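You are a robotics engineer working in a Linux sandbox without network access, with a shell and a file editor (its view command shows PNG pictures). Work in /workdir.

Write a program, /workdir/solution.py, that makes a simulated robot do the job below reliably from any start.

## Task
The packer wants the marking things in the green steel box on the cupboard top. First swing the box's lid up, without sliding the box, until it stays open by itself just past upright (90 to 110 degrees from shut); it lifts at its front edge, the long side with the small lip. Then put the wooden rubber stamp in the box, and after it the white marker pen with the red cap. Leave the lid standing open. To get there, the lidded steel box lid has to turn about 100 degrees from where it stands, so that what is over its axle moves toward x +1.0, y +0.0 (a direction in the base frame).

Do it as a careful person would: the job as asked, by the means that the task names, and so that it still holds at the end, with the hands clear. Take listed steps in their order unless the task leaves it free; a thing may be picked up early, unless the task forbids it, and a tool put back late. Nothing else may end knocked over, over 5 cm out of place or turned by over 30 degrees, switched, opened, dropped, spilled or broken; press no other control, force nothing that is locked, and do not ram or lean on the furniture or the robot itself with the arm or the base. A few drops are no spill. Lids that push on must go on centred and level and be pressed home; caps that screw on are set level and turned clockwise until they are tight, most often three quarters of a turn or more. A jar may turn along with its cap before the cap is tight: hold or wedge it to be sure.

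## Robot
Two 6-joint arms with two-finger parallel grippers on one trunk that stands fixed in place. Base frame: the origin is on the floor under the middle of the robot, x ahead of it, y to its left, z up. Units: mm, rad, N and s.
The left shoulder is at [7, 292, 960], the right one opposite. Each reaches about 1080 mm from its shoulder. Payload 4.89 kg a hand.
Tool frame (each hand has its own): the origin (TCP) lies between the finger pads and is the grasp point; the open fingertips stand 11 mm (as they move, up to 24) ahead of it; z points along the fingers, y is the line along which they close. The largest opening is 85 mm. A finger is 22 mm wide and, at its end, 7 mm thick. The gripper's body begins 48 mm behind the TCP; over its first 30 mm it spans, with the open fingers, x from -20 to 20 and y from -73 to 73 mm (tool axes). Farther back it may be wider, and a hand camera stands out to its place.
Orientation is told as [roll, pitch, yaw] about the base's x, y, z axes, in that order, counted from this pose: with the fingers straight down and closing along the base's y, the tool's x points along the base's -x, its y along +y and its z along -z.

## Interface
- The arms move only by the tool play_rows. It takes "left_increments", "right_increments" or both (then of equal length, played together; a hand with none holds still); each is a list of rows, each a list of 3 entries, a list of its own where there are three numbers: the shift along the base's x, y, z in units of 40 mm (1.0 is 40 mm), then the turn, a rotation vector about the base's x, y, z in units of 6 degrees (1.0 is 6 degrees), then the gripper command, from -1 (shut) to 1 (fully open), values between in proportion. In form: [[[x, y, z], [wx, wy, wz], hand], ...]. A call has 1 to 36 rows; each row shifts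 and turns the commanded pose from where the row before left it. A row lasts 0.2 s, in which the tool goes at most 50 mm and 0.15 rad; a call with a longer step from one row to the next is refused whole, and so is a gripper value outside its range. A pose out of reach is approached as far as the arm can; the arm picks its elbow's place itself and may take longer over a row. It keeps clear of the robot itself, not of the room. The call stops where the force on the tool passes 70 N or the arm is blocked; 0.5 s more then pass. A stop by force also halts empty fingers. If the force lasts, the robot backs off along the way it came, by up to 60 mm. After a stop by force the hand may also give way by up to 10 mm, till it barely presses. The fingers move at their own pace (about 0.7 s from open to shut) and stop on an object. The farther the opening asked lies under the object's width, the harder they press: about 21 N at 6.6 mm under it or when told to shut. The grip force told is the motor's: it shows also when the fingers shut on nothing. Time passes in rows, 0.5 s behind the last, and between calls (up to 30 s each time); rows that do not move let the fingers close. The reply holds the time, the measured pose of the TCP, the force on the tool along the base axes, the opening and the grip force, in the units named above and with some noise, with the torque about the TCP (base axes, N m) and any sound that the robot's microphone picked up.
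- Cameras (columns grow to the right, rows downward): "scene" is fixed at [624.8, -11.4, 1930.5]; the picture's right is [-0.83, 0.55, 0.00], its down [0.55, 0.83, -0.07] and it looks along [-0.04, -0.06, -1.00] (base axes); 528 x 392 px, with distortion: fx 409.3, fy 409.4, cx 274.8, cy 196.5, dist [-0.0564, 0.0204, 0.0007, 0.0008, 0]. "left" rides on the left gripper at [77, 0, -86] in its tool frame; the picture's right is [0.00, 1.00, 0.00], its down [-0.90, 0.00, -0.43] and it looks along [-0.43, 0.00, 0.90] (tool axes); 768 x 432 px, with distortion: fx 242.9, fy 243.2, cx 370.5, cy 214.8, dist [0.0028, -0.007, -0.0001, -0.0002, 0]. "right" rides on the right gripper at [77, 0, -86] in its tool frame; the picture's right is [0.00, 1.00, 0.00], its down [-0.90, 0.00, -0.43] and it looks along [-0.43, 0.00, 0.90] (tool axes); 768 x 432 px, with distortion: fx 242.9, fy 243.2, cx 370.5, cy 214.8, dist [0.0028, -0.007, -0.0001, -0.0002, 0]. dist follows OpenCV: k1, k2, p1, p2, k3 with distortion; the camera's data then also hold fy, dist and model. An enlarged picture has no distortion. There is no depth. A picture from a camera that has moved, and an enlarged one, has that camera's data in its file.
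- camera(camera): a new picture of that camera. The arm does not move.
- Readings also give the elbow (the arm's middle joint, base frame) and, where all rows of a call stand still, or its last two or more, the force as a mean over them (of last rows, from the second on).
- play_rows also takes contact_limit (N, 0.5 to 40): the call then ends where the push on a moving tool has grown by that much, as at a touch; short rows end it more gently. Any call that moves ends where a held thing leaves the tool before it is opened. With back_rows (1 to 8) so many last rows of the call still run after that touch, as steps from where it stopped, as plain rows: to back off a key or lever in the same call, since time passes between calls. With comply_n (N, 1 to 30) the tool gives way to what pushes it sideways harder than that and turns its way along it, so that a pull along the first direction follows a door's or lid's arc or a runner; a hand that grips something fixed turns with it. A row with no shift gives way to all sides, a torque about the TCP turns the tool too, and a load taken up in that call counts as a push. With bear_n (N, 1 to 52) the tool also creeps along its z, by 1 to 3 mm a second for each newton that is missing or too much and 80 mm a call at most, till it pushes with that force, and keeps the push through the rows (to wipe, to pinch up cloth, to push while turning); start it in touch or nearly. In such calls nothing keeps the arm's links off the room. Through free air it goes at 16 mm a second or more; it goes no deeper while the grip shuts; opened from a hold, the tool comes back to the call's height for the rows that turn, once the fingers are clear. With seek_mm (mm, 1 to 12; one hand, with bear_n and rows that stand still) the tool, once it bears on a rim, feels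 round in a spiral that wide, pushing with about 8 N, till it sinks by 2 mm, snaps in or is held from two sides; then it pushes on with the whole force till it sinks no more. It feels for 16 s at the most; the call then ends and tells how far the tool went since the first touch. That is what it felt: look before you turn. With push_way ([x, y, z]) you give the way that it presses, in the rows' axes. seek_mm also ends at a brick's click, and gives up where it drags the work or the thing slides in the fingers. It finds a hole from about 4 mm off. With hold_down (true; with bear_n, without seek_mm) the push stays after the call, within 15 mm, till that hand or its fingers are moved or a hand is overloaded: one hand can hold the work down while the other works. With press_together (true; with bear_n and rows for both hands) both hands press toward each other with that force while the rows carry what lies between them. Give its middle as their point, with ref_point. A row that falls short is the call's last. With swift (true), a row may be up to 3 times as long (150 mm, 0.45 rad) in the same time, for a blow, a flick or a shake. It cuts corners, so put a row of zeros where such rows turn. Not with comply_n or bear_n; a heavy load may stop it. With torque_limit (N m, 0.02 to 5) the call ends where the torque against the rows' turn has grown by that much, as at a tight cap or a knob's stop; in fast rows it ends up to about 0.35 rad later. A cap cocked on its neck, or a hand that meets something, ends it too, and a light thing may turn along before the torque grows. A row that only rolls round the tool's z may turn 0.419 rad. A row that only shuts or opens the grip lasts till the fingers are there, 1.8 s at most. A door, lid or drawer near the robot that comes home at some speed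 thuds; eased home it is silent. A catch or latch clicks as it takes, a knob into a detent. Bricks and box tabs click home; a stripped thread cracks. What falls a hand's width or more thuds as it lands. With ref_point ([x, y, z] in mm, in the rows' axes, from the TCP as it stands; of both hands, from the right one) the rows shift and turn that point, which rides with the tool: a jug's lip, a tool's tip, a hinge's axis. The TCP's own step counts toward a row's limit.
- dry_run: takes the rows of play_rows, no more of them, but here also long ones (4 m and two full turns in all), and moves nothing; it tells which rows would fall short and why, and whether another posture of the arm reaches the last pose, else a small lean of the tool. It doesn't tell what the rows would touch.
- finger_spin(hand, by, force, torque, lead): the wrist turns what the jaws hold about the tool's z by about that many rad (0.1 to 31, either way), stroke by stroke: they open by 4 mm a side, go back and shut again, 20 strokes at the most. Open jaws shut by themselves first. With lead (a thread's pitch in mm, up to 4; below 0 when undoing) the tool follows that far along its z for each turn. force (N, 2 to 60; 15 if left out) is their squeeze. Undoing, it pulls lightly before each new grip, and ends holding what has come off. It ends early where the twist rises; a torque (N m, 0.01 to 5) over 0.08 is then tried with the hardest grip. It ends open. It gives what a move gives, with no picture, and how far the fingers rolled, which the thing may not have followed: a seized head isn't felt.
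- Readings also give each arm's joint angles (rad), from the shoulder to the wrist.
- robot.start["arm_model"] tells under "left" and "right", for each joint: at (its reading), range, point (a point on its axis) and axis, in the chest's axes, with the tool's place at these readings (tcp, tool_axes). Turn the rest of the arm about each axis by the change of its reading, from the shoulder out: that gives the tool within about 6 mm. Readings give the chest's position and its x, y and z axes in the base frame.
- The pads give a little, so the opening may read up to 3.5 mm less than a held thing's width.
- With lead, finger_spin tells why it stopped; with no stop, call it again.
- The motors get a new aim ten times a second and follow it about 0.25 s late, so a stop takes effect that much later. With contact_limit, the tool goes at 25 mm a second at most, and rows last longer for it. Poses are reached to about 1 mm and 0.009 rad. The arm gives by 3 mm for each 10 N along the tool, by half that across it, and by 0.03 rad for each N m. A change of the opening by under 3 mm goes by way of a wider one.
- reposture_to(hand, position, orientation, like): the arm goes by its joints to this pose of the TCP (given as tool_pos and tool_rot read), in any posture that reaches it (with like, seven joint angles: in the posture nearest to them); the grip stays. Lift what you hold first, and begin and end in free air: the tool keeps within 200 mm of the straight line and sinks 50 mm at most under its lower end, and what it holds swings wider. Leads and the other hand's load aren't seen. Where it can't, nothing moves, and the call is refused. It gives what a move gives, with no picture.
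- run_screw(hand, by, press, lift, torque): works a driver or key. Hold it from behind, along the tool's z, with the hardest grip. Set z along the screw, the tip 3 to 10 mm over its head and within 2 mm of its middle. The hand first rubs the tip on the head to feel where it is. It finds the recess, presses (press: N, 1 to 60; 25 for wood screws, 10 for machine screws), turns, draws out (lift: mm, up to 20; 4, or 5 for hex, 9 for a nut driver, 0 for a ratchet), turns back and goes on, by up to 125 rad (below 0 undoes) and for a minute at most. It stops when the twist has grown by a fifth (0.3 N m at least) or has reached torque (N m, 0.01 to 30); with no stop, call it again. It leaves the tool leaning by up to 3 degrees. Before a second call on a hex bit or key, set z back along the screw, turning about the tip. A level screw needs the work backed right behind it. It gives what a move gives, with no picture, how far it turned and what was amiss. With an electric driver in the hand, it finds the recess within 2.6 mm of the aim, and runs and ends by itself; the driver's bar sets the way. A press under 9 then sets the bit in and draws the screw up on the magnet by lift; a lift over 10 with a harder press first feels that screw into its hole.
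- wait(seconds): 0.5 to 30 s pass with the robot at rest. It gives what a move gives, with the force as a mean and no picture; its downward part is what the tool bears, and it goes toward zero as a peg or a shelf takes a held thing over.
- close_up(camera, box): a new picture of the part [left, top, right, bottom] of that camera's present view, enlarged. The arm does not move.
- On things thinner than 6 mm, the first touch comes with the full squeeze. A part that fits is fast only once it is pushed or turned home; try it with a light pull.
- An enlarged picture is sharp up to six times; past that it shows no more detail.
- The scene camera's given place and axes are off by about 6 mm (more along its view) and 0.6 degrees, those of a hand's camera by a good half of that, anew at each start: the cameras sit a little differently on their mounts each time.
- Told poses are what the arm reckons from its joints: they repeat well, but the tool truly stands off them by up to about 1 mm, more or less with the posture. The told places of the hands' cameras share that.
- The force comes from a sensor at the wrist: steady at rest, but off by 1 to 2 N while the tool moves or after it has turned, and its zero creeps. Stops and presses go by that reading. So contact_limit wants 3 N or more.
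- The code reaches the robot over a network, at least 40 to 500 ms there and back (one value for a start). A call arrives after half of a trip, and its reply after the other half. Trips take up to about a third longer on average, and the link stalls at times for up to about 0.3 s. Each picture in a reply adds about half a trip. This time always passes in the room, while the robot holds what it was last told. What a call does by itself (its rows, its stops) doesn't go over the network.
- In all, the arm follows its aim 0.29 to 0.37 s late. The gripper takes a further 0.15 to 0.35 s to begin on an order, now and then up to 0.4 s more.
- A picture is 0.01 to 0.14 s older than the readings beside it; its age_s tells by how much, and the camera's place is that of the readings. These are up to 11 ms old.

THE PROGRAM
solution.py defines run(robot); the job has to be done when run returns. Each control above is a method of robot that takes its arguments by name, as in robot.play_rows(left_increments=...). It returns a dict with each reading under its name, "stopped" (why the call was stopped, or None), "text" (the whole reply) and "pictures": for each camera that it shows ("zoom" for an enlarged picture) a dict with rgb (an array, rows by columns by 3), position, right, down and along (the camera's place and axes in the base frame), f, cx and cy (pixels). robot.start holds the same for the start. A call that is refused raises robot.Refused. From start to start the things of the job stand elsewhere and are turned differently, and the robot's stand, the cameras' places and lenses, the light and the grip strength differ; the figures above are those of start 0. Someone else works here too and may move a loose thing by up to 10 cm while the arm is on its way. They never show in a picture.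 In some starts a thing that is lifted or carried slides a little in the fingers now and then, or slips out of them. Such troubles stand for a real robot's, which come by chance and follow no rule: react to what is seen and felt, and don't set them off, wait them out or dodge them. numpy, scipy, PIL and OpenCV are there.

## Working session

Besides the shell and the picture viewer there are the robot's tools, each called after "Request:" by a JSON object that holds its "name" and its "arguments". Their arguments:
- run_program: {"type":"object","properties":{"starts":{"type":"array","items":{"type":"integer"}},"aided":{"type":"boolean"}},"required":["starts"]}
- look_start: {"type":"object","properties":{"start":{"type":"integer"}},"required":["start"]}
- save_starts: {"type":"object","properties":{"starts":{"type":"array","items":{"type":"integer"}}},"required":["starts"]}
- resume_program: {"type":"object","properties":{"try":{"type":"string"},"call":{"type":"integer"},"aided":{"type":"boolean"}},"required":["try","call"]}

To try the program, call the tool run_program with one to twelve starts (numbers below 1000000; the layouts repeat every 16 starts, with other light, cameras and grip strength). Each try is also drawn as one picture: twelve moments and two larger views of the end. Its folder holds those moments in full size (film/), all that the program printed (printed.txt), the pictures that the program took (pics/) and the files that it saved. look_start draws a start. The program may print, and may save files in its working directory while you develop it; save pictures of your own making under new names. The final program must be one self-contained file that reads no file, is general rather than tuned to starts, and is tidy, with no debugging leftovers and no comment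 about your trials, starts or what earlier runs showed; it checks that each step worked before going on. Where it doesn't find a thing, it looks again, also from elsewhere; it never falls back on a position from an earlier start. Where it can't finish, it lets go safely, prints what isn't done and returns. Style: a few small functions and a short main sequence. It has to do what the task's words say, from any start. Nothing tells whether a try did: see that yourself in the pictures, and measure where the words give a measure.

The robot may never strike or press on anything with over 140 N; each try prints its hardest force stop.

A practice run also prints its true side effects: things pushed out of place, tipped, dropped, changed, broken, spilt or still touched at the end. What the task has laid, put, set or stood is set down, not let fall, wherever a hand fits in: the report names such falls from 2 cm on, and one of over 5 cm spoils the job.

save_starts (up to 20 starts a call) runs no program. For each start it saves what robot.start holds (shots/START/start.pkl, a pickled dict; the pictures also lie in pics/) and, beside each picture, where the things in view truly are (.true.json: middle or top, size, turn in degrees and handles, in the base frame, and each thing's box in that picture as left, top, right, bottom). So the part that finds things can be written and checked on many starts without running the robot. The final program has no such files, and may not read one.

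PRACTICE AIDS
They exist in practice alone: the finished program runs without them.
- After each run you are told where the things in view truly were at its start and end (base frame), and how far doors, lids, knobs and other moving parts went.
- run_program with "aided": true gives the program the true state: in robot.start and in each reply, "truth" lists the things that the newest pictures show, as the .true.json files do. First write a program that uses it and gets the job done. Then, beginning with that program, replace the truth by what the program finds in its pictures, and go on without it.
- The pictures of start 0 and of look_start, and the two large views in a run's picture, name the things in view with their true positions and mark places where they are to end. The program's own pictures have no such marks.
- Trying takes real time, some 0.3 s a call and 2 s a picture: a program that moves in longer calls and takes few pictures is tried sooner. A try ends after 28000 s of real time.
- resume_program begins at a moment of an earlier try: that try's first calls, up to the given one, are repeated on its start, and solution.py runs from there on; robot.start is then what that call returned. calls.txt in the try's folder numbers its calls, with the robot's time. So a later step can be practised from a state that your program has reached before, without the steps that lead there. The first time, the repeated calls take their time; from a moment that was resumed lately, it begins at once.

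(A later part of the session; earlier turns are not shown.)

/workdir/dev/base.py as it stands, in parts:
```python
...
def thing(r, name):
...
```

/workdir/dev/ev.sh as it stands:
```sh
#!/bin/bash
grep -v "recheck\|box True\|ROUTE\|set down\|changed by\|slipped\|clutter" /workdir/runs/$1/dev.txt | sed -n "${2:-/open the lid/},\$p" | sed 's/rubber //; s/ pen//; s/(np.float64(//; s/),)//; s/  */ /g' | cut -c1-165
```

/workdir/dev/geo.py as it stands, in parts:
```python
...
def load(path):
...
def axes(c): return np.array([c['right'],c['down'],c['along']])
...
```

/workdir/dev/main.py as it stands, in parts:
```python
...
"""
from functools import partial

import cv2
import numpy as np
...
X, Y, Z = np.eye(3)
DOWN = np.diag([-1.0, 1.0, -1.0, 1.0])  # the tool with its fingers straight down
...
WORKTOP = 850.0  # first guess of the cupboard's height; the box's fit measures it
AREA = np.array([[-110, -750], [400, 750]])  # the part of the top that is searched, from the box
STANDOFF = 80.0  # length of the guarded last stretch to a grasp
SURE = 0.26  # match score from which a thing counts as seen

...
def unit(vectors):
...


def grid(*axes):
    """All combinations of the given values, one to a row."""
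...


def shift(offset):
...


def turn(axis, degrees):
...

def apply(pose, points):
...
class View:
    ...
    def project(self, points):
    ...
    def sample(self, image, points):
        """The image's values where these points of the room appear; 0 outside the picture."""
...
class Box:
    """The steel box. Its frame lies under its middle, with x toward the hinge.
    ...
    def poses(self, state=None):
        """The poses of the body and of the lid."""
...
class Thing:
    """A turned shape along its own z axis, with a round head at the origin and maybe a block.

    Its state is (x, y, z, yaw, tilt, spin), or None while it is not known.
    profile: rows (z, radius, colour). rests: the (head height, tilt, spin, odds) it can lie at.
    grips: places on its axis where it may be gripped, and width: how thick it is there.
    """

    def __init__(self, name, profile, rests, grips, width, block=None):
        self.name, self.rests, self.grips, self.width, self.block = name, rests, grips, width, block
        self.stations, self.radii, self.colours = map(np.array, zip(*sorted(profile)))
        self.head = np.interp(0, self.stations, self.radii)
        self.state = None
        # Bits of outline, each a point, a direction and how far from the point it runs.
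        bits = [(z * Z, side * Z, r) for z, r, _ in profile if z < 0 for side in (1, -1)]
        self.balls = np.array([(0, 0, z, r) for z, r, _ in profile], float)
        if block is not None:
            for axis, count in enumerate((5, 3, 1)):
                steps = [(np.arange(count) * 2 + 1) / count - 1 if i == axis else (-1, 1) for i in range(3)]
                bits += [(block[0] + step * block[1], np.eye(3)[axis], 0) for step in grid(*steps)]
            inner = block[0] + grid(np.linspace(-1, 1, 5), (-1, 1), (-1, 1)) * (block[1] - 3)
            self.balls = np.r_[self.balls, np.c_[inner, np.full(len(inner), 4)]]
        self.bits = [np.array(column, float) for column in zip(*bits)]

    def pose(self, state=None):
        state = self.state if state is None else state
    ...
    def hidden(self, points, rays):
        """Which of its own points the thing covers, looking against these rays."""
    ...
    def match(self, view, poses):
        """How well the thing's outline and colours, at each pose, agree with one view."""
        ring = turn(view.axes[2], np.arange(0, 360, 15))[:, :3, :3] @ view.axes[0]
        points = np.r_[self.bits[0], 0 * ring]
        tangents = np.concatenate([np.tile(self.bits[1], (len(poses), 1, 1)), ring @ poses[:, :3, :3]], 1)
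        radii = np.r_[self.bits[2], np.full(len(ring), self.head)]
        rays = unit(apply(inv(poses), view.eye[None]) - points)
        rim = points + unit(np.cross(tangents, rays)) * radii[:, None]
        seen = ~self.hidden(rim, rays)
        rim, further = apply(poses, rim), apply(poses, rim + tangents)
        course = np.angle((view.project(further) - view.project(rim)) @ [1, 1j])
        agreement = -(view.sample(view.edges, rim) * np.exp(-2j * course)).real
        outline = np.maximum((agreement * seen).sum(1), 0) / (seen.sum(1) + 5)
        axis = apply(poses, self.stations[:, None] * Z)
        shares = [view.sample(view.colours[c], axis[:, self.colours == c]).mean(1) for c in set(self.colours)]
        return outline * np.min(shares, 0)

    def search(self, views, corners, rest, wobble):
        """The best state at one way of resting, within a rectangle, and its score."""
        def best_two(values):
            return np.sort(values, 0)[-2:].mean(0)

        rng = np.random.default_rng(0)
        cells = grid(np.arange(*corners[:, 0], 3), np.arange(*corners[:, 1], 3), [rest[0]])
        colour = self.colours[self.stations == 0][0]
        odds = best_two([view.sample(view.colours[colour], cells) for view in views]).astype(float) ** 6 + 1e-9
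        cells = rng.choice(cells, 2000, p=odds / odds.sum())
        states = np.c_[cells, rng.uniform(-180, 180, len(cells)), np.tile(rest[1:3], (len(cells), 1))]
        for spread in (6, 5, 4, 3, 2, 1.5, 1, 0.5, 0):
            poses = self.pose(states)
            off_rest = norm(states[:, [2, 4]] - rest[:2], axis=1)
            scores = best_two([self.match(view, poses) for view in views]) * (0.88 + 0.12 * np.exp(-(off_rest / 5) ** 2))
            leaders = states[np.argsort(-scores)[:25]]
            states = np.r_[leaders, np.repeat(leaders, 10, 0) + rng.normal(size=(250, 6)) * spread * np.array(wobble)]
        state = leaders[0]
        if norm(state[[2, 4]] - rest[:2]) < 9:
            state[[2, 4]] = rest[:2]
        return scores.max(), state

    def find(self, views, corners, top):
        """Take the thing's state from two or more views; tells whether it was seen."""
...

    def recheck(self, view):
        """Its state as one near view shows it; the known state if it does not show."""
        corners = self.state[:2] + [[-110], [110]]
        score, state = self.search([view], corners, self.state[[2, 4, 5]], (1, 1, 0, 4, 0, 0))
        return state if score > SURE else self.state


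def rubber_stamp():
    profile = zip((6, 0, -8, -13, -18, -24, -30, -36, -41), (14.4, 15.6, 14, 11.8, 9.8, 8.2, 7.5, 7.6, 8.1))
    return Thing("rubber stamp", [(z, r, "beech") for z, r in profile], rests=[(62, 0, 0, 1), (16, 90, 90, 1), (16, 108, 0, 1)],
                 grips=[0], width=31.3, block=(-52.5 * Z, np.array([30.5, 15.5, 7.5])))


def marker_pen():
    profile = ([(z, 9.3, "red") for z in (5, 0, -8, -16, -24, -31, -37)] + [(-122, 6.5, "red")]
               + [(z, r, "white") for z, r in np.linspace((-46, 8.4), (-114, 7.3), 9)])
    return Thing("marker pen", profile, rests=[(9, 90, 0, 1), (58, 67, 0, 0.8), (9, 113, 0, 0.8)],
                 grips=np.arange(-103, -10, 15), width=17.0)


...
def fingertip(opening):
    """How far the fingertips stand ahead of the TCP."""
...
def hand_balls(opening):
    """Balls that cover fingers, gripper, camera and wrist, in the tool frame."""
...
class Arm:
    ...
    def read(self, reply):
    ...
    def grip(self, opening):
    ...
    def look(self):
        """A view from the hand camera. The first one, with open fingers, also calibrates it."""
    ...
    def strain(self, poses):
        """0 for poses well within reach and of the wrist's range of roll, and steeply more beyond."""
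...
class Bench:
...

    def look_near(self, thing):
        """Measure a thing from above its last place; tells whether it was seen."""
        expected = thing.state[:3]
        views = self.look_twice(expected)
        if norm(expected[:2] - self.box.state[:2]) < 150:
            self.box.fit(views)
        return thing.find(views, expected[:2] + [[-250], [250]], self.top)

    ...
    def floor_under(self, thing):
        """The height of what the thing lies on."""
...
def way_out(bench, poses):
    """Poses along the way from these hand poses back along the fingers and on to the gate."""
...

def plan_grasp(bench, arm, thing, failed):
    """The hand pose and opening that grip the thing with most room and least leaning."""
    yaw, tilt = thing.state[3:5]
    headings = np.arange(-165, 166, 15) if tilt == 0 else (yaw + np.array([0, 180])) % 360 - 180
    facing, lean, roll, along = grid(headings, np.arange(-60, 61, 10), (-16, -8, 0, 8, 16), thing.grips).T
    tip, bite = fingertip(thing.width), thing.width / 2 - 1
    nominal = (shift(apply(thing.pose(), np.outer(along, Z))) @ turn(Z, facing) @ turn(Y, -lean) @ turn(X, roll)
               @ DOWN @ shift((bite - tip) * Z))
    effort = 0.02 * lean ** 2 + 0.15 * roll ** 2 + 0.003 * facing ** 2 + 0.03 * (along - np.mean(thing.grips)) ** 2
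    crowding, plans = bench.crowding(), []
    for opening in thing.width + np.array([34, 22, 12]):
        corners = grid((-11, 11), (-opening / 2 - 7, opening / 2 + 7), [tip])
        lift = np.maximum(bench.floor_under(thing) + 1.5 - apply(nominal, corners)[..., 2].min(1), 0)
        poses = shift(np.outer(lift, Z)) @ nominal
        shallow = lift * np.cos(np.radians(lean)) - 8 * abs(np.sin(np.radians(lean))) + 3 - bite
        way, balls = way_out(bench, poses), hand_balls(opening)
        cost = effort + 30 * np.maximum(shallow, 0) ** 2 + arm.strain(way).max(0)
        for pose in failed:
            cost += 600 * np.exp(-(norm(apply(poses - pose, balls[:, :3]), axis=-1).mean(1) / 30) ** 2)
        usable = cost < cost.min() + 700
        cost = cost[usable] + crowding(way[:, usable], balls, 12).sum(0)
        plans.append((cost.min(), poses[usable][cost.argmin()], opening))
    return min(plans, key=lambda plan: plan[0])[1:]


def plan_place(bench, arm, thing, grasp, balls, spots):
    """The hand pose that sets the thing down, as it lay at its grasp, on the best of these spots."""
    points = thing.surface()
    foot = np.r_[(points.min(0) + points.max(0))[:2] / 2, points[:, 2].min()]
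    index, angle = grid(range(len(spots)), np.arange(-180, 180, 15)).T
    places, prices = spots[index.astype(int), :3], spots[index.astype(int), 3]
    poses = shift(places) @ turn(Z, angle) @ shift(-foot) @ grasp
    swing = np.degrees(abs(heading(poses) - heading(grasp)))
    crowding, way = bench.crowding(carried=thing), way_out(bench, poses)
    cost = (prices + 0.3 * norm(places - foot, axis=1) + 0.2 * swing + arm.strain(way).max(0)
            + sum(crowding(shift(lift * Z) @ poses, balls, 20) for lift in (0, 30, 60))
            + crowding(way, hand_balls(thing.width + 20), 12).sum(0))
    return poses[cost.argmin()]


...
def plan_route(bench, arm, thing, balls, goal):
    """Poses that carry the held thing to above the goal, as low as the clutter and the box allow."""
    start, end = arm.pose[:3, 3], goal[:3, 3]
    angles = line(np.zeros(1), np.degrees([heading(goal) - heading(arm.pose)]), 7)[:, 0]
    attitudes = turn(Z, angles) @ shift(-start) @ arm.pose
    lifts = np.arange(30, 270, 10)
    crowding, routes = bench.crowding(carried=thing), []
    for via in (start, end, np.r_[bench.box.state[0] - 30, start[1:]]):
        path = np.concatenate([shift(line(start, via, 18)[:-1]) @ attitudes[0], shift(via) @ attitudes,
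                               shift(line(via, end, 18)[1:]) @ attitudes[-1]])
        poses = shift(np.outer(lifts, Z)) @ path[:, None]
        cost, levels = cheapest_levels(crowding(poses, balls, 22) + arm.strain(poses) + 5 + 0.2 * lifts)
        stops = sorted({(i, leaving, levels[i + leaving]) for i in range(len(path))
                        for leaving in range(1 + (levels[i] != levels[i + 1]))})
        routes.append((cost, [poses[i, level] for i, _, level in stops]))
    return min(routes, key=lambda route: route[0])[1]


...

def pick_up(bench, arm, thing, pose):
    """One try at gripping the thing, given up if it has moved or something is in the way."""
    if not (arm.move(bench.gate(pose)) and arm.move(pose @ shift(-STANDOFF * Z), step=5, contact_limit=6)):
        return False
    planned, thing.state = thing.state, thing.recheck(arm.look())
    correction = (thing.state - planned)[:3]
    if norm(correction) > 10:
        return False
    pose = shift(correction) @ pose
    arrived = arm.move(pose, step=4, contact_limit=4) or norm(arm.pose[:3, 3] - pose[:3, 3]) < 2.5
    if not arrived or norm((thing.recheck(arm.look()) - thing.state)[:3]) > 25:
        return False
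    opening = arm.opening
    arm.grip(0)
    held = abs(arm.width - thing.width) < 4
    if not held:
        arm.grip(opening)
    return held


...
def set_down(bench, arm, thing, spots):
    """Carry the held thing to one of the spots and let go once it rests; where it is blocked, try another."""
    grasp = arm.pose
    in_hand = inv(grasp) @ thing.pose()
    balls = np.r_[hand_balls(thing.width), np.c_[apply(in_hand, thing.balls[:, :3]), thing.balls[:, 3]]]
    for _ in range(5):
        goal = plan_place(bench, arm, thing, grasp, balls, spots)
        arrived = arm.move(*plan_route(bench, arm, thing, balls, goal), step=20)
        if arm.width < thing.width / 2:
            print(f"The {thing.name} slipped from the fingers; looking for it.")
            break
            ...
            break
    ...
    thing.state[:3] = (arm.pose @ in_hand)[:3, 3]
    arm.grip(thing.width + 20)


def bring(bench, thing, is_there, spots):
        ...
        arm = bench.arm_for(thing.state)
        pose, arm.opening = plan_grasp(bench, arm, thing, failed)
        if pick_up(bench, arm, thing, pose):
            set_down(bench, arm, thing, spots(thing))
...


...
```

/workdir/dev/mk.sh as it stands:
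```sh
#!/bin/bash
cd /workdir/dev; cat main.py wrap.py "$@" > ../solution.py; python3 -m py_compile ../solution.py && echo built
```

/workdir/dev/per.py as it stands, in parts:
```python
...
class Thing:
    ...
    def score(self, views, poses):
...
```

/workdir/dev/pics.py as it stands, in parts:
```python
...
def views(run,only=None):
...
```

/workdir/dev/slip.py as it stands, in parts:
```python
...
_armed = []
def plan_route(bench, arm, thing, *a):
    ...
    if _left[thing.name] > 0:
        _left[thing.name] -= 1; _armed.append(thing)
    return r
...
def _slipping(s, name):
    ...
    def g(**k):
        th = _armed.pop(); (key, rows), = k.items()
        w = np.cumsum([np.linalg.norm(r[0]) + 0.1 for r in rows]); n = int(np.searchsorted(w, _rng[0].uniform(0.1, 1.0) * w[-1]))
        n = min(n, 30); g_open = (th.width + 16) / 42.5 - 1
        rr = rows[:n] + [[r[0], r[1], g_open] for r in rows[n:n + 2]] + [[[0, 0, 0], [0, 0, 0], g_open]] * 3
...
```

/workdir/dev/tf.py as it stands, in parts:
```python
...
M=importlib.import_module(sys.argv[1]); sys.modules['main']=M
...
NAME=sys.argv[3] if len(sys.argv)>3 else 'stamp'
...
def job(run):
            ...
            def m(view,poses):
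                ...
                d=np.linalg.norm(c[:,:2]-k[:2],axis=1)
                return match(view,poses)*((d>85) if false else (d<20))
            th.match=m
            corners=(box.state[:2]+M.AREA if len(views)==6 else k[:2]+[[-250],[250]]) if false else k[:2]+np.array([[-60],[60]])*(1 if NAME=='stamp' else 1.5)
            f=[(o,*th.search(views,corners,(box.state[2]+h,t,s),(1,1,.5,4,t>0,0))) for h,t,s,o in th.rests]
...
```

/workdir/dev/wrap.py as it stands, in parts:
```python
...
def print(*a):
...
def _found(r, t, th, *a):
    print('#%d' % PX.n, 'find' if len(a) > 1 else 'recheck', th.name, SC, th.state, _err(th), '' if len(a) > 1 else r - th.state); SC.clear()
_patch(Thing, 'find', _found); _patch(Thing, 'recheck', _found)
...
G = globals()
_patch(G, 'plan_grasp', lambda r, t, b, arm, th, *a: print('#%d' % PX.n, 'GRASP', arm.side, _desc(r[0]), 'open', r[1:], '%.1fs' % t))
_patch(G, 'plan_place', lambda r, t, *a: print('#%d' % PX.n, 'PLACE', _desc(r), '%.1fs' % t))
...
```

View /workdir/dev/m1.png

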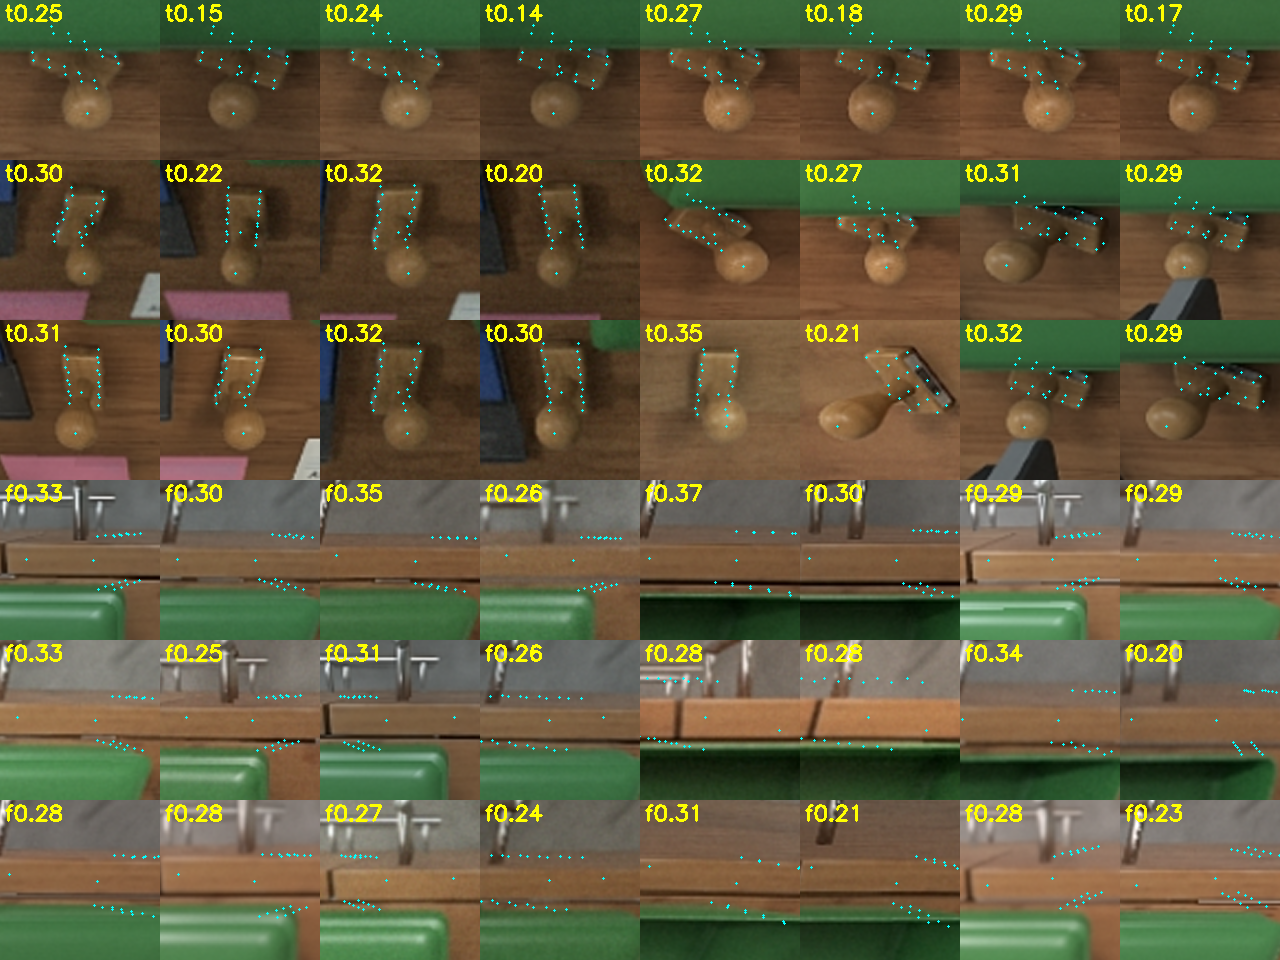

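```bash
cd /workdir/dev; export OMP_NUM_THREADS=1 OPENBLAS_NUM_THREADS=1; cat > parts.py <<'EOF'
import sys,pickle,numpy as np,main as M,pics
from main import *
from multiprocessing import Pool
R=[e for e in pickle.load(open('tf_%s.pkl'%sys.argv[1],'rb')) if e['t'][0]>0.16]; th=M.rubber_stamp()
def parts(self,view,poses):
    ring = turn(view.axes[2], np.arange(0, 360, 15))[:, :3, :3] @ view.axes[0]
    points = np.r_[self.bits[0], 0 * ring]
    tangents = np.concatenate([np.tile(self.bits[1], (len(poses), 1, 1)), ring @ poses[:, :3, :3]], 1)
    radii = np.r_[self.bits[2], np.full(len(ring), self.head)]
    rays = unit(apply(inv(poses), view.eye[None]) - points)
    rim = points + unit(np.cross(tangents, rays)) * radii[:, None]
    seen = ~self.hidden(rim, rays)
    rim, further = apply(poses, rim), apply(poses, rim + tangents)
    course = np.angle((view.project(further) - view.project(rim)) @ [1, 1j])
    a = (-(view.sample(view.edges, rim) * np.exp(-2j * course)).real*seen)[0]; seen=seen[0]
    c = view.sample(view.colours['beech'], apply(poses, self.stations[:, None] * Z))[0]
    m=lambda s: a[s].sum()/(seen[s].sum()+2)
    return [m(slice(-24,None)), m(slice(0,14)), m(slice(14,-24)), c[-3:].mean(), c[:-3].mean()]
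def job(run):
    E=[e for e in R if e['run']==run]; V=pics.views(run,sum([e['pics'] for e in E],[])); out=[]
    for e in E:
        row=[]
        for key in 'tf':
            P=th.pose(e[key][1])[None]
            vs=sorted([V[p] for p in e['pics']],key=lambda v:-th.match(v,P)[0])[:2]
            row.append(np.mean([parts(th,v,P) for v in vs],0))
        out.append(row+[np.full(5,e['t'][1][4])])
    return out
with Pool(2) as p: A=np.array(sum(p.map(job,sorted({e['run'] for e in R})),[]))
np.set_printoptions(precision=2,suppress=True)
print('ring neck block c_head c_neck')
up=A[:,2,0]<45
for n,a in (('true upright',A[up,0]),('true lying',A[~up,0]),('false',A[:,1])):
    print(n,len(a)); print(np.percentile(a,[0,10,50,90,100],axis=0))
EOF
python3 parts.py base
```

```text
ring neck block c_head c_neck
true upright 133
[[ 0.22 -0.14  0.24  0.65  0.48]
 [ 0.48 -0.07  0.41  0.71  0.67]
 [ 0.58  0.04  0.51  0.8   0.84]
 [ 0.68  0.26  0.75  0.9   0.91]
 [ 0.75  0.52  0.78  0.94  0.93]]
true lying 11
[[0.37 0.28 0.44 0.7  0.68]
 [0.38 0.29 0.52 0.76 0.72]
 [0.78 0.55 0.59 0.83 0.81]
 [0.8  0.64 0.64 0.86 0.87]
 [0.82 0.66 0.66 0.88 0.94]]
false 144
[[-0.1  -0.08 -0.02  0.36  0.28]
 [ 0.03  0.38  0.07  0.48  0.52]
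 [ 0.17  0.55  0.23  0.7   0.7 ]
 [ 0.3   0.69  0.34  0.81  0.8 ]
 [ 0.38  0.74  0.47  0.86  0.88]]
```

```bash
cd /workdir/dev; export OMP_NUM_THREADS=1 OPENBLAS_NUM_THREADS=1; python3 - <<'EOF'
s=open('main.py').read()
old='''        agreement = -(view.sample(view.edges, rim) * np.exp(-2j * course)).real
        outline = np.maximum((agreement * seen).sum(1), 0) / (seen.sum(1) + 5)
'''
new='''        agreement = -(view.sample(view.edges, rim) * np.exp(-2j * course)).real * seen
        body, head = (np.maximum(agreement[:, part].sum(1), 0) / (seen[:, part].sum(1) + 2)
                      for part in (np.s_[:-len(ring)], np.s_[-len(ring):]))
        outline = np.sqrt(body * head)
'''
assert old in s
open('mainA.py','w').write(s.replace(old,new))
EOF
python3 tf.py mainA A
```

```text
2 103 true 0.00 0.05 0.18 0.19 0.22 0.23 0.28 0.28 0.33 0.33 0.33 0.34 0.34 0.34 0.35 0.35 med 0.42
    false 0.27 0.26 0.25 0.25 0.23 0.23 0.23 0.23 0.22 0.22 0.22 0.22 0.22 0.22 0.22 0.22 med 0.15
6 48 true 0.00 0.11 0.12 0.13 0.13 0.31 0.32 0.33 0.34 0.34 0.34 0.34 0.36 0.36 0.36 0.36 med 0.40
    false 0.30 0.30 0.29 0.29 0.27 0.27 0.26 0.26 0.24 0.23 0.23 0.23 0.23 0.23 0.23 0.23 med 0.22
```

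```bash
cd /workdir/dev; export OMP_NUM_THREADS=1 OPENBLAS_NUM_THREADS=1; python3 tf.py mainA Am marker; python3 - <<'EOF'
import pickle,numpy as np,main as M
th=M.marker_pen()
R=pickle.load(open('tf_Am.pkl','rb'))
E=np.array([np.r_[M.apply(th.pose(e['t'][1]),-58.5*M.Z[None])[0]-e['true'][0],(e['t'][1][3]-e['true'][2]+180)%360-180,e['t'][1][4],e['scores'].max()] for e in R if len(e['pics'])==2 and e['t'][0]>.2])
print(E.mean(0).round(2),E.std(0).round(2),abs(E).max(0).round(1))
EOF
```

```text
2 94 true 0.55 0.56 0.56 0.56 0.56 0.56 0.57 0.58 0.58 0.58 0.58 0.58 0.58 0.58 0.58 0.58 med 0.61
    false 0.08 0.04 0.04 0.03 0.03 0.03 0.03 0.03 0.03 0.03 0.03 0.03 0.03 0.03 0.03 0.02 med 0.02
6 39 true 0.56 0.57 0.58 0.58 0.58 0.58 0.58 0.59 0.59 0.59 0.59 0.59 0.59 0.59 0.60 0.60 med 0.61
    false 0.19 0.18 0.17 0.17 0.17 0.16 0.16 0.16 0.16 0.15 0.15 0.15 0.15 0.15 0.15 0.15 med 0.14
[-1.06 -1.66 -1.02 -0.17 90.    0.6 ] [1.65 1.66 2.24 1.23 0.   0.03] [ 5.3  5.   5.9  2.5 90.   0.7]
```

```bash
cd /workdir/dev; export OMP_NUM_THREADS=1 OPENBLAS_NUM_THREADS=1; python3 - <<'EOF'
import pickle,numpy as np
R=pickle.load(open('tf_A.pkl','rb'))
for e in sorted(R,key=lambda e:-e['f'][0])[:45]:
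    st=e['f'][1]; print('%.2f'%e['f'][0],len(e['pics']),(st[:3]-e['box'][:3]).round().astype(int),st[3:].round().astype(int),end=' | ')
EOF
```

```text
0.30 6 [-94  70  16] [-90 108   0] | 0.30 6 [-95  73  16] [-90 108   0] | 0.29 6 [-95  71  16] [-90 108   0] | 0.29 6 [-91  68  16] [-81 108   0] | 0.27 6 [-95  73  16] [-91 108   0] | 0.27 2 [-98  64  16] [-89 108   0] | 0.27 6 [-95  81  16] [-91 108   0] | 0.26 6 [-95  69  16] [-89 108   0] | 0.26 6 [-95  70  16] [-83 108   0] | 0.26 2 [-96  60  16] [-91 108   0] | 0.25 2 [-93  60  16] [-88  90  90] | 0.25 2 [-96  55  16] [-96 108   0] | 0.24 6 [-95  65  16] [-87  90  90] | 0.23 2 [-95  56  16] [-97 108   0] | 0.23 6 [-95  70  16] [-83 108   0] | 0.23 2 [-93  58  16] [-88  90  90] | 0.23 6 [-92  65  16] [-79 108   0] | 0.23 6 [-95  65  16] [-96 108   0] | 0.23 6 [-91  67  16] [-80 108   0] | 0.23 6 [-93  71  16] [-93 108   0] | 0.23 6 [-98  54  16] [-98 108   0] | 0.23 2 [-93  61  16] [-96  90  90] | 0.23 6 [-91  70  16] [-81 108   0] | 0.23 2 [-88  91  16] [ 82 108   0] | 0.22 2 [-94  52  16] [-88 108   0] | 0.22 6 [-94  65  16] [-94  90  90] | 0.22 6 [-96  64  16] [-97 108   0] | 0.22 6 [-93  65  16] [-80 108   0] | 0.22 2 [-97  55  16] [-94 108   0] | 0.22 6 [-96  73  16] [-83 108   0] | 0.22 2 [-103   55   16] [-101  108    0] | 0.22 6 [-96  70  16] [-97 108   0] | 0.22 6 [-93  67  16] [-80 108   0] | 0.22 2 [-103   55   16] [-100  108    0] | 0.22 6 [-93  65  16] [-82 108   0] | 0.22 2 [-94  59  16] [-87  90  90] | 0.22 2 [-94  62  10] [-90  94   0] | 0.22 2 [-95  61   8] [-89  99   0] | 0.22 2 [-94  57  16] [-92 108   0] | 0.22 6 [-92  66  16] [-80 108   0] | 0.22 6 [-93  66  16] [-90  90  90] | 0.21 6 [-94  63  16] [-81 108   0] | 0.21 6 [-92  69  16] [-81 108   0] | 0.21 2 [-95  59  16] [-91 108   0] | 0.21 2 [-95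  58  16] [-91  90  90] | 
```

```bash
cd /workdir/dev; export OMP_NUM_THREADS=1 OPENBLAS_NUM_THREADS=1; python3 - <<'EOF'
s=open('tf.py').read()
s=s.replace("((d>85) if false else (d<20))","((d>85) if false else (d<20))*(c[:,0]>box.state[0]-75)")
s=s.replace("            corners=(box","            corners=(box").replace("            f=[(o,","            corners[0,0]=max(corners[0,0],box.state[0]-(75 if NAME=='stamp' else 110))\n            f=[(o,")
open('tf.py','w').write(s)
EOF
python3 tf.py mainA A2;  python3 - <<'EOF'
import pickle,numpy as np
R=pickle.load(open('tf_A2.pkl','rb'))
for e in sorted(R,key=lambda e:-e['f'][0])[:20]:
    st=e['f'][1]; print('%.2f'%e['f'][0],len(e['pics']),(st[:3]-e['box'][:3]).round().astype(int),st[3:].round().astype(int),end=' | ')
EOF
```

```text
2 103 true 0.00 0.05 0.18 0.19 0.22 0.23 0.28 0.28 0.33 0.33 0.33 0.34 0.34 0.35 0.35 0.35 med 0.42
    false 0.18 0.14 0.14 0.14 0.13 0.13 0.13 0.13 0.13 0.13 0.13 0.13 0.12 0.12 0.12 0.12 med 0.10
6 48 true 0.00 0.11 0.12 0.13 0.13 0.31 0.32 0.33 0.34 0.34 0.34 0.34 0.36 0.36 0.36 0.36 med 0.40
    false 0.18 0.17 0.17 0.17 0.16 0.16 0.16 0.16 0.16 0.16 0.16 0.16 0.16 0.16 0.15 0.15 med 0.15
0.18 2 [ 394 -156   16] [-99  90  90] | 0.18 6 [ 399 -128   16] [-75 108   0] | 0.17 6 [ 394 -143   16] [-114   90   90] | 0.17 6 [ 396 -149   16] [-69 108   0] | 0.17 6 [ 403 -141   16] [-68 108   0] | 0.16 6 [ 408 -130   10] [-136   70   90] | 0.16 6 [ 396 -145   16] [-78 108   0] | 0.16 6 [ 395 -142   16] [-67 108   0] | 0.16 6 [ 398 -146   16] [-74 108   0] | 0.16 6 [ 400 -118   16] [-144   65   90] | 0.16 6 [ 392 -136   14] [-132   70   90] | 0.16 6 [ 398 -114   17] [-142   66   90] | 0.16 6 [ 392 -160   16] [-67  90  90] | 0.16 6 [ 398 -150   16] [-64 108   0] | 0.16 6 [ 397 -113   18] [-139   69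   90] | 0.15 6 [ 398 -149   16] [-82 108   0] | 0.15 6 [ 397 -150   16] [-77 108   0] | 0.15 6 [ 399 -157   16] [-73  90  90] | 0.15 6 [ 234 -217   16] [-56 108   0] | 0.15 6 [ 393 -142   12] [-134   73   90] | 
```

```bash
cd /workdir/dev; export OMP_NUM_THREADS=1 OPENBLAS_NUM_THREADS=1; cp main.py main_v2.py; python3 - <<'EOF'
s=open('mainA.py').read()
def rep(a,b):
    global s
    assert s.count(a)==1,(s.count(a),a)
    s=s.replace(a,b)
rep("AREA = np.array([[-110, -750], [400, 750]])","AREA = np.array([[-75, -750], [355, 750]])")
rep("SURE = 0.26","SURE = 0.21")
rep('''    grips: places on its axis where it may be gripped, and width: how thick it is there.
    """

    def __init__(self, name, profile, rests, grips, width, block=None):
        self.name, self.rests, self.grips, self.width, self.block = name, rests, grips, width, block
''','''    grips: rows (point, width there, whether the jaws close along its axis, price).
    """

    def __init__(self, name, profile, rests, grips, block=None):
        self.name, self.rests, self.grips, self.block = name, rests, grips, block
''')
rep('''        self.bits = [np.array(column, float) for column in zip(*bits)]
''','''        self.bits = [np.array(column, float) for column in zip(*bits)]
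        self.middle = self.stations.mean() * Z
''')
rep('''        """The best state at one way of resting, within a rectangle, and its score."""''',
    '''        """The best score and state at one way of resting, with the thing's middle in a rectangle."""''')
rep('''        cells = grid(np.arange(*corners[:, 0], 3), np.arange(*corners[:, 1], 3), [rest[0]])
''','''        reach = norm(self.middle)
        cells = grid(*(np.arange(low - reach, high + reach, 3) for low, high in corners.T), [rest[0]])
''')
rep('''            leaders = states[np.argsort(-scores)[:25]]
''','''            middles = (poses @ shift(self.middle))[:, :2, 3]
            scores *= ((corners[0] < middles) & (middles < corners[1])).all(1)
            leaders = states[np.argsort(-scores)[:25]]
''')
rep('''    def recheck(self, view):
        """Its state as one near view shows it; the known state if it does not show."""
        corners = self.state[:2] + [[-110], [110]]
''','''    def recheck(self, view, corners):
        """Its state as one near view shows it; the known state if it does not show."""
''')
rep('''    return Thing("rubber stamp", [(z, r, "beech") for z, r in profile], rests=[(62, 0, 0, 1), (16, 90, 90, 1), (16, 108, 0, 1)],
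                 grips=[0], width=31.3, block=(-52.5 * Z, np.array([30.5, 15.5, 7.5])))
''','''    return Thing("rubber stamp", [(z, r, "beech") for z, r in profile],
                 rests=[(62, 0, 0, 1), (16, 90, 90, 1), (16, 108, 0, 1)],
                 grips=[((0, 0, 0), 31.3, False, 0)] + [((x, 0, -53), 16.5, True, 150) for x in (-24, 24)],
                 block=(-52.5 * Z, np.array([30.5, 15.5, 7.5])))
''')
rep('''                 grips=np.arange(-103, -10, 15), width=17.0)''','''                 grips=[((0, 0, z), 17.0, False, 0.03 * (z + 58) ** 2) for z in range(-103, -10, 15)])''')
rep('''    def look_near(self, thing):''','''    def around(self, thing, distance):
        """The corners of the part of the top within that distance of the thing's middle."""
        middle = (thing.pose() @ shift(thing.middle))[:2, 3]
        return np.clip(middle + [[-distance], [distance]], *(self.box.state[:2] + AREA))

    def look_near(self, thing):''')
rep("thing.find(views, expected[:2] + [[-250], [250]], self.top)","thing.find(views, self.around(thing, 230), self.top)")
old=s[s.index("def plan_grasp("):s.index("def plan_place(")]
rep(old,'''def grasp_options(thing):
    """For each grip of the thing: hand poses with the fingertips just past it, their prices, and its width."""
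    yaw, tilt = thing.state[3:5]
    for point, width, along_axis, price in thing.grips:
        if along_axis and tilt == 0:
            continue
        headings = np.arange(-165, 166, 15) if tilt == 0 else (yaw + 90 * along_axis + np.array([0, 180])) % 360 - 180
        facing, lean, roll = grid(headings, np.arange(-60, 61, 10), (-16, -8, 0, 8, 16)).T
        poses = (shift(apply(thing.pose(), np.array([point]))) @ turn(Z, facing) @ turn(Y, -lean) @ turn(X, roll)
                 @ DOWN @ shift((width / 2 - 1 - fingertip(width)) * Z))
        yield poses, price + 0.02 * lean ** 2 + 0.15 * roll ** 2 + 0.003 * facing ** 2, width


def plan_grasp(bench, arm, thing, failed):
    """The hand pose and opening that grip the thing with most room and least leaning, and its width there."""
    crowding, plans = bench.crowding(), []
    for (nominal, prices, width), spare in product(grasp_options(thing), (34, 22, 12)):
        opening = width + spare
        corners = grid((-11, 11), (-opening / 2 - 7, opening / 2 + 7), [fingertip(width)])
        lift = np.maximum(bench.floor_under(thing) + 1.5 - apply(nominal, corners)[..., 2].min(1), 0)
        poses = shift(np.outer(lift, Z)) @ nominal
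        shallow = lift * abs(poses[:, 2, 2]) - 8 * abs(poses[:, 2, 0]) + 4 - width / 2
        way, balls = way_out(bench, poses), hand_balls(opening)
        cost = prices + 30 * np.maximum(shallow, 0) ** 2 + arm.strain(way).max(0)
        for pose in failed:
            cost += 600 * np.exp(-(norm(apply(poses - pose, balls[:, :3]), axis=-1).mean(1) / 30) ** 2)
        usable = cost < cost.min() + 700
        cost = cost[usable] + crowding(way[:, usable], balls, 12).sum(0)
        plans.append((cost.min(), poses[usable][cost.argmin()], opening, width))
    return min(plans, key=lambda plan: plan[0])[1:]


''')
rep("from functools import partial\n","from functools import partial\nfrom itertools import product\n")
rep("crowding(way, hand_balls(thing.width + 20), 12)","crowding(way, hand_balls(arm.width + 20), 12)")
rep('''    for via in (start, end, np.r_[bench.box.state[0] - 30, start[1:]]):
''','''    for via in (start, (3 * start + end) / 4, end, np.r_[start[0], end[1:]], np.r_[bench.box.state[0] - 30, start[1:]]):
''')
rep("routes.append((cost, [poses","routes.append((cost + 0.5 * norm(via - start), [poses")
rep("def pick_up(bench, arm, thing, pose):","def pick_up(bench, arm, thing, pose, width):")
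rep('''    planned, thing.state = thing.state, thing.recheck(arm.look())
''','''    nearby = bench.around(thing, 110)
    planned, thing.state = thing.state, thing.recheck(arm.look(), nearby)
''')
rep("norm((thing.recheck(arm.look()) - thing.state)[:3]) > 25","norm((thing.recheck(arm.look(), nearby) - thing.state)[:3]) > 25")
rep("held = abs(arm.width - thing.width) < 4","held = abs(arm.width - width) < 4")
rep('''    grasp = arm.pose
    in_hand''','''    grasp, width = arm.pose, arm.width
    in_hand''')
rep("np.r_[hand_balls(thing.width), np.c_","np.r_[hand_balls(width), np.c_")
rep("if arm.width < thing.width / 2:","if arm.width < width / 2:")
rep("arm.grip(thing.width + 20)","arm.grip(width + 20)")
rep('''        pose, arm.opening = plan_grasp(bench, arm, thing, failed)
        if pick_up(bench, arm, thing, pose):''','''        pose, arm.opening, width = plan_grasp(bench, arm, thing, failed)
        if pick_up(bench, arm, thing, pose, width):''')
open('main.py','w').write(s)
w=open('wrap.py').read()
w=w.replace("'find' if len(a) > 1","'find' if len(a) > 2").replace("'' if len(a) > 1","'' if len(a) > 2").replace("'open', r[1:]","'open', np.array(r[1:])")
open('wrap.py','w').write(w)
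w=open('slip.py').read()
w=w.replace("_armed.append(thing)","_armed.append((thing, arm.width))").replace("th = _armed.pop()","th, width = _armed.pop()").replace("th.width + 16","width + 16")
w=w.replace("uniform(0.1, 1.0)","uniform(0.1, 0.75)")
open('slip.py','w').write(w)
EOF
grep -n "thing.width" main.py; ./mk.sh slip.py; grep -n "" ../runs/022_start62/calls.txt | sed -n 47,50p
```

```text
built
47:47 114.3 s play_rows
48:48 116.0 s play_rows
49:49 117.9 s play_rows
50:50 119.8 s play_rows
```

```bash
cd /workdir/dev; python3 - <<'EOF'
import pickle
s=pickle.load(open('/workdir/shots/0/start.pkl','rb'))
print({k:s['arm_model'][k]['point'][0] for k in ('left','right')})
open('resume.py','w').write('''
# ---- resumed with the lid already open
def prelude(px):
    px.start = dict(px.start); px.start.setdefault('arm_model', %r); px.start.setdefault('chest position', [0, 0, 960])
_binit = Box.__init__
def _bi(self, place):
    _binit(self, place - [50, 0, 0]); self.state[4] = 105
Box.__init__ = _bi
def open_lid(bench): pass
''' % {k:{'point':[list(map(float,s['arm_model'][k]['point'][0]))]} for k in ('left','right')})
EOF
./mk.sh resume.py; sed -n 50,54p ../runs/022_start62/calls.txt
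```

```text
{'left': [60.0, 420.0, 0.0], 'right': [60.0, -420.0, 0.0]}
built
50 119.8 s play_rows
51 121.4 s play_rows
52 122.9 s play_rows
53 123.2 s camera
54 126.0 s play_rows
```

Request:
{"name": "resume_program", "arguments": {"try": "022_start62", "call": 51, "aided": true}}

```text
start 62: the program ran to its end; ended at 273 s after 67 calls; force stops 0; side effects: none; picture: runs/023_start62/film.png
truly, at the start (base frame, mm): lidded steel box lid middle [748.0, 0.0, 926.0], turned to -0.0 degrees (shut 0.0, open 105.0); rubber stamp middle [831.0, -377.0, 889.0], turned -51.0 degrees; marker pen middle [750.0, 240.0, 859.0], turned 180.0 degrees
truly, at the end (base frame, mm): lidded steel box lid middle [880.0, 0.0, 984.0], turned to 105.0 degrees (shut 0.0, open 105.0); rubber stamp middle [765.0, -26.0, 870.0], turned -66.0 degrees; cash box top [750.0, 0.0, 854.0], turned -90.0 degrees; marker pen middle [751.0, 51.0, 863.0], turned -136.0 degrees; order card middle [738.0, -370.0, 851.0], turned -86.0 degrees
truly, parts that move: lidded steel box lid turns from 0 (shut) to 105 (open) degrees: -0 at the start, -0 to 105 on the way, 105 at the end; kitchen scale tare button slides from 0 (shut) to 2 (open) mm: -0 at the start, -0 to -0 on the way, -0 at the end; spray bottle trigger turns from 0 (shut) to 20 (open) degrees: -0 at the start, -0 to -0 on the way, -0 at the end; right packing cupboard door turns from 0 (shut) to 108 (open) degrees: 0 at the start, 0 to 0 on the way, 0 at the end; left packing cupboard door turns from 0 (shut) to 108 (open) degrees: 0 at the start, 0 to 0 on the way, 0 at the end
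```

```bash
cd /workdir/dev; d=$(ls -d ../runs/023*); cut -c1-190 $d/dev.txt | grep -v "box True\|changed by" | head -40
```

```text
clutter 76065 spots 40
#16 find rubber stamp [0.17, 0.42, 0.25] [ 825.8 -144.   866.6   30.3   90.    90. ] err [-3.2 -1.   0.6] true [ 829. -143.  866.] tilt 89 yaw -61.0 
#16 find marker pen [0.61, 0.29, 0.55] [687.3 235.9 859.6 176.9  90.    0. ] err [-4.3 -7.2  0.6] true [750. 240. 859.] tilt 0 yaw 180.0 
Done: find the box
Done: open the lid
#20 find rubber stamp [0.15, 0.36, 0.18] [ 827.6 -145.6  866.6   27.9   90.    90. ] err [-1.4 -2.6  0.6] true [ 829. -143.  866.] tilt 89 yaw -61.0 
#20 GRASP right [ 792.6 -197.7  882.4] hd -65 lean 21 open [50.5 16.5] 0.2s
#24 recheck rubber stamp [0.42] [ 827.6 -145.6  866.6   27.9   90.    90. ] err [-1.4 -2.6  0.6] true [ 829. -143.  866.] tilt 89 yaw -61.0 [1.7 2.4 0.  1.1 0.  0. ]
#26 recheck rubber stamp [0.27] [ 829.3 -143.1  866.6   29.    90.    90. ] err [ 0.3 -0.1  0.6] true [ 829. -143.  866.] tilt 89 yaw -61.0 [-0.6 -0.8  0.   0.9  0.   0. ]
#27 picked True width 16.7 [ 793.5 -195.4  883. ] hd -65 lean 22
#27 PLACE [747.4 -64.5 887.5] hd -65 lean 22 0.7s
#27 ROUTE 19 top z 105 0.1s
#30 set down [748.2 -64.6 891.2] hd -65 lean 22
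#36 find rubber stamp [0.21, 0.54, 0.4] [786.6 -16.3 866.6  25.2  90.   90. ] err [ 1.6  0.7 -3.4] true [785. -17. 870.] tilt 89 yaw -66.0 
Done: put the stamp in the box
#41 find marker pen [0.61, 0.29, 0.54] [690.  237.9 859.6 178.8  90.    0. ] err [-1.5 -3.3  0.6] true [750. 240. 859.] tilt 0 yaw 180.0 
#41 GRASP left [748.  236.7 876.1] hd -1 lean 0 open [51. 17.] 0.2s
#45 recheck marker pen [0.56] [690.  237.9 859.6 178.8  90.    0. ] err [-1.5 -3.3  0.6] true [750. 240. 859.] tilt 0 yaw 180.0 [ 0.3  2.1  0.  -0.8  0.   0. ]
#47 recheck marker pen [0.56] [690.3 240.  859.6 178.   90.    0. ] err [-1.3 -2.   0.6] true [750. 240. 859.] tilt 0 yaw 180.0 [0.5 0.3 0.  0.  0.  0. ]
#48 picked True width 16.7 [748.6 238.1 876. ] hd -1 lean 0
#48 PLACE [750.7  49.2 880.3] hd 44 lean 0 0.8s
#48 ROUTE 22 top z 99 0.1s
#51 set down [751.   48.8 881.5] hd 44 lean 0
#57 find marker pen [0.65, 0.32, 0.6] [ 709.8    7.9  859.6 -134.6   90.     0. ] err [-0.1 -1.5 -3.4] true [751.  51. 863.] tilt 0 yaw -136.0 
Done: put the marker in the box
#62 find rubber stamp [0.22, 0.53, 0.28] [785.6 -19.5 866.6  23.1  90.   90. ] err [ 0.6 -2.5 -3.4] true [785. -17. 870.] tilt 89 yaw -66.0 
Done: check the result
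END {'rubber stamp': ([765.0, -26.0, 870.0], 89), 'marker pen': ([751.0, 51.0, 863.0], 0)}
calls 67 clock 272.4
```

```bash
cd /workdir/dev; ./mk.sh slip.py
```

```text
built
```

Request:
{"name": "run_program", "arguments": {"starts": [70], "aided": true}}

```text
start 70: the program ran to its end; ended at 368 s after 169 calls; force stops 0; side effects: none; picture: runs/024_start70/film.png
truly, at the start (base frame, mm): lidded steel box lid middle [798.0, 0.0, 926.0], turned to -0.0 degrees (shut 0.0, open 105.0); rubber stamp middle [936.0, -45.0, 889.0], turned -114.0 degrees; marker pen middle [800.0, 240.0, 859.0], turned 180.0 degrees
truly, at the end (base frame, mm): lidded steel box lid middle [930.0, 0.0, 984.0], turned to 105.0 degrees (shut 0.0, open 105.0); rubber stamp middle [821.0, -60.0, 893.0], turned -117.0 degrees; cash box top [800.0, 0.0, 854.0], turned -90.0 degrees; marker pen middle [802.0, 52.0, 862.0], turned -141.0 degrees
truly, parts that move: lidded steel box lid turns from 0 (shut) to 105 (open) degrees: -0 at the start, -0 to 105 on the way, 105 at the end; kitchen scale tare button slides from 0 (shut) to 2 (open) mm: -0 at the start, -0 to -0 on the way, -0 at the end; spray bottle trigger turns from 0 (shut) to 20 (open) degrees: -0 at the start, -0 to -0 on the way, -0 at the end; right packing cupboard door turns from 0 (shut) to 108 (open) degrees: 0 at the start, 0 to 0 on the way, 0 at the end; left packing cupboard door turns from 0 (shut) to 108 (open) degrees: 0 at the start, 0 to 0 on the way, 0 at the end
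```

```bash
cd /workdir/dev; python3 sm.py 024; ./ev.sh 024_start70 1 | head -24; grep ROUTE ../runs/024_start70/dev.txt | tr '\n' ' '
```

```text
024_start70 ok picks 6 swings 1 lid [105.5] calls 169 clock 367.8 nofind SLIP-rubber SLIP-rubber SLIP-marker
#16 find stamp [0.3, 0.13, 0.16] [938.2 -48. 914. 66.7 0. 0. ] err [ 2.2 -3. 3. ] true [936. -45. 911.] tilt 0 yaw -114.0 
#16 find marker [0.59, 0.3, 0.54] [744.7 237.5 861. 175.3 90. 0. ] err [ 3. -7.3 2. ] true [800. 240. 859.] tilt 0 yaw 180.0 
Done: find the box
#20 find stamp [0.2, 0.13, 0.12] None None 
#34 find stamp [0.32, 0.15, 0.17] [ 938.2 -47.5 914. -114. 0. 0. ] err [ 2.2 -2.5 3. ] true [936. -45. 911.] tilt 0 yaw -114.0 
#34 GRASP right [935.4 -47.5 921.9] hd -0 lean 20 open [65.3 31.3] 0.2s
#40 picked True width 31.3 [931.9 -45.5 922.3] hd -0 lean 20
#40 PLACE [ 839.1 -211.4 921.3] hd -0 lean 20 0.2s
#42 INJECT stamp [ 931.8 -161.4 951.9]
#49 find stamp [0.33, 0.17, 0.18] [ 936.5 -147.6 914. 62.4 0. 0. ] err [ 0.5 -2.6 3. ] true [ 936. -145. 911.] tilt 0 yaw -117.0 
#49 GRASP right [ 933.6 -147.6 921.9] hd -0 lean 20 open [65.3 31.3] 0.3s
#55 picked True width 30.8 [ 932.5 -145.7 922.3] hd 0 lean 20
#55 PLACE [ 838.8 -212. 921.3] hd 0 lean 20 0.3s
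#57 INJECT stamp [ 865.7 -193.1 951.5]
#64 find stamp [0.35, 0.18, 0.19] [ 894.1 -175.3 914. 57.9 0. 0. ] err [ 1.1 -1.3 3. ] true [ 893. -174. 911.] tilt 0 yaw -118.0 
#64 GRASP right [ 892.8 -174.5 922.3] hd -30 lean 10 open [65.3 31.3] 0.3s
#70 picked True width 31.3 [ 890.6 -172.7 922.1] hd -30 lean 10
#70 PLACE [ 840.5 -210.6 921.1] hd -30 lean 10 0.3s
#79 find stamp [0.28, 0.17, 0.19] [ 843.4 -213.8 914. -112.9 0. 0. ] err [ 0.4 -1.8 3. ] true [ 843. -212. 911.] tilt 0 yaw -118.0 
#95 swung [ 925.1 -16.3 1081.4] hd 90 lean 45
Done: open the lid
#105 find stamp [0.31, 0.15, 0.19] [ 844.1 -213.3 912.8 -119.2 0. 0. ] err [ 1.1 -1.3 1.8] true [ 843. -212. 911.] tilt 0 yaw -118.0 
#105 GRASP right [ 844.1 -213.3 921.2] hd -0 lean 0 open [65.3 31.3] 0.4s
#111 picked True width 30.8 [ 843.7 -213.9 921. ] hd -0 lean 0
#40 ROUTE 19 top z 119 0.1s #55 ROUTE 8 top z 100 0.1s #70 ROUTE 5 top z 100 0.1s #111 ROUTE 14 top z 143 0.1s #132 ROUTE 22 top z 99 0.1s #134 ROUTE 16 top z 131 0.1s #150 ROUTE 20 top z 98 0.1s 
```

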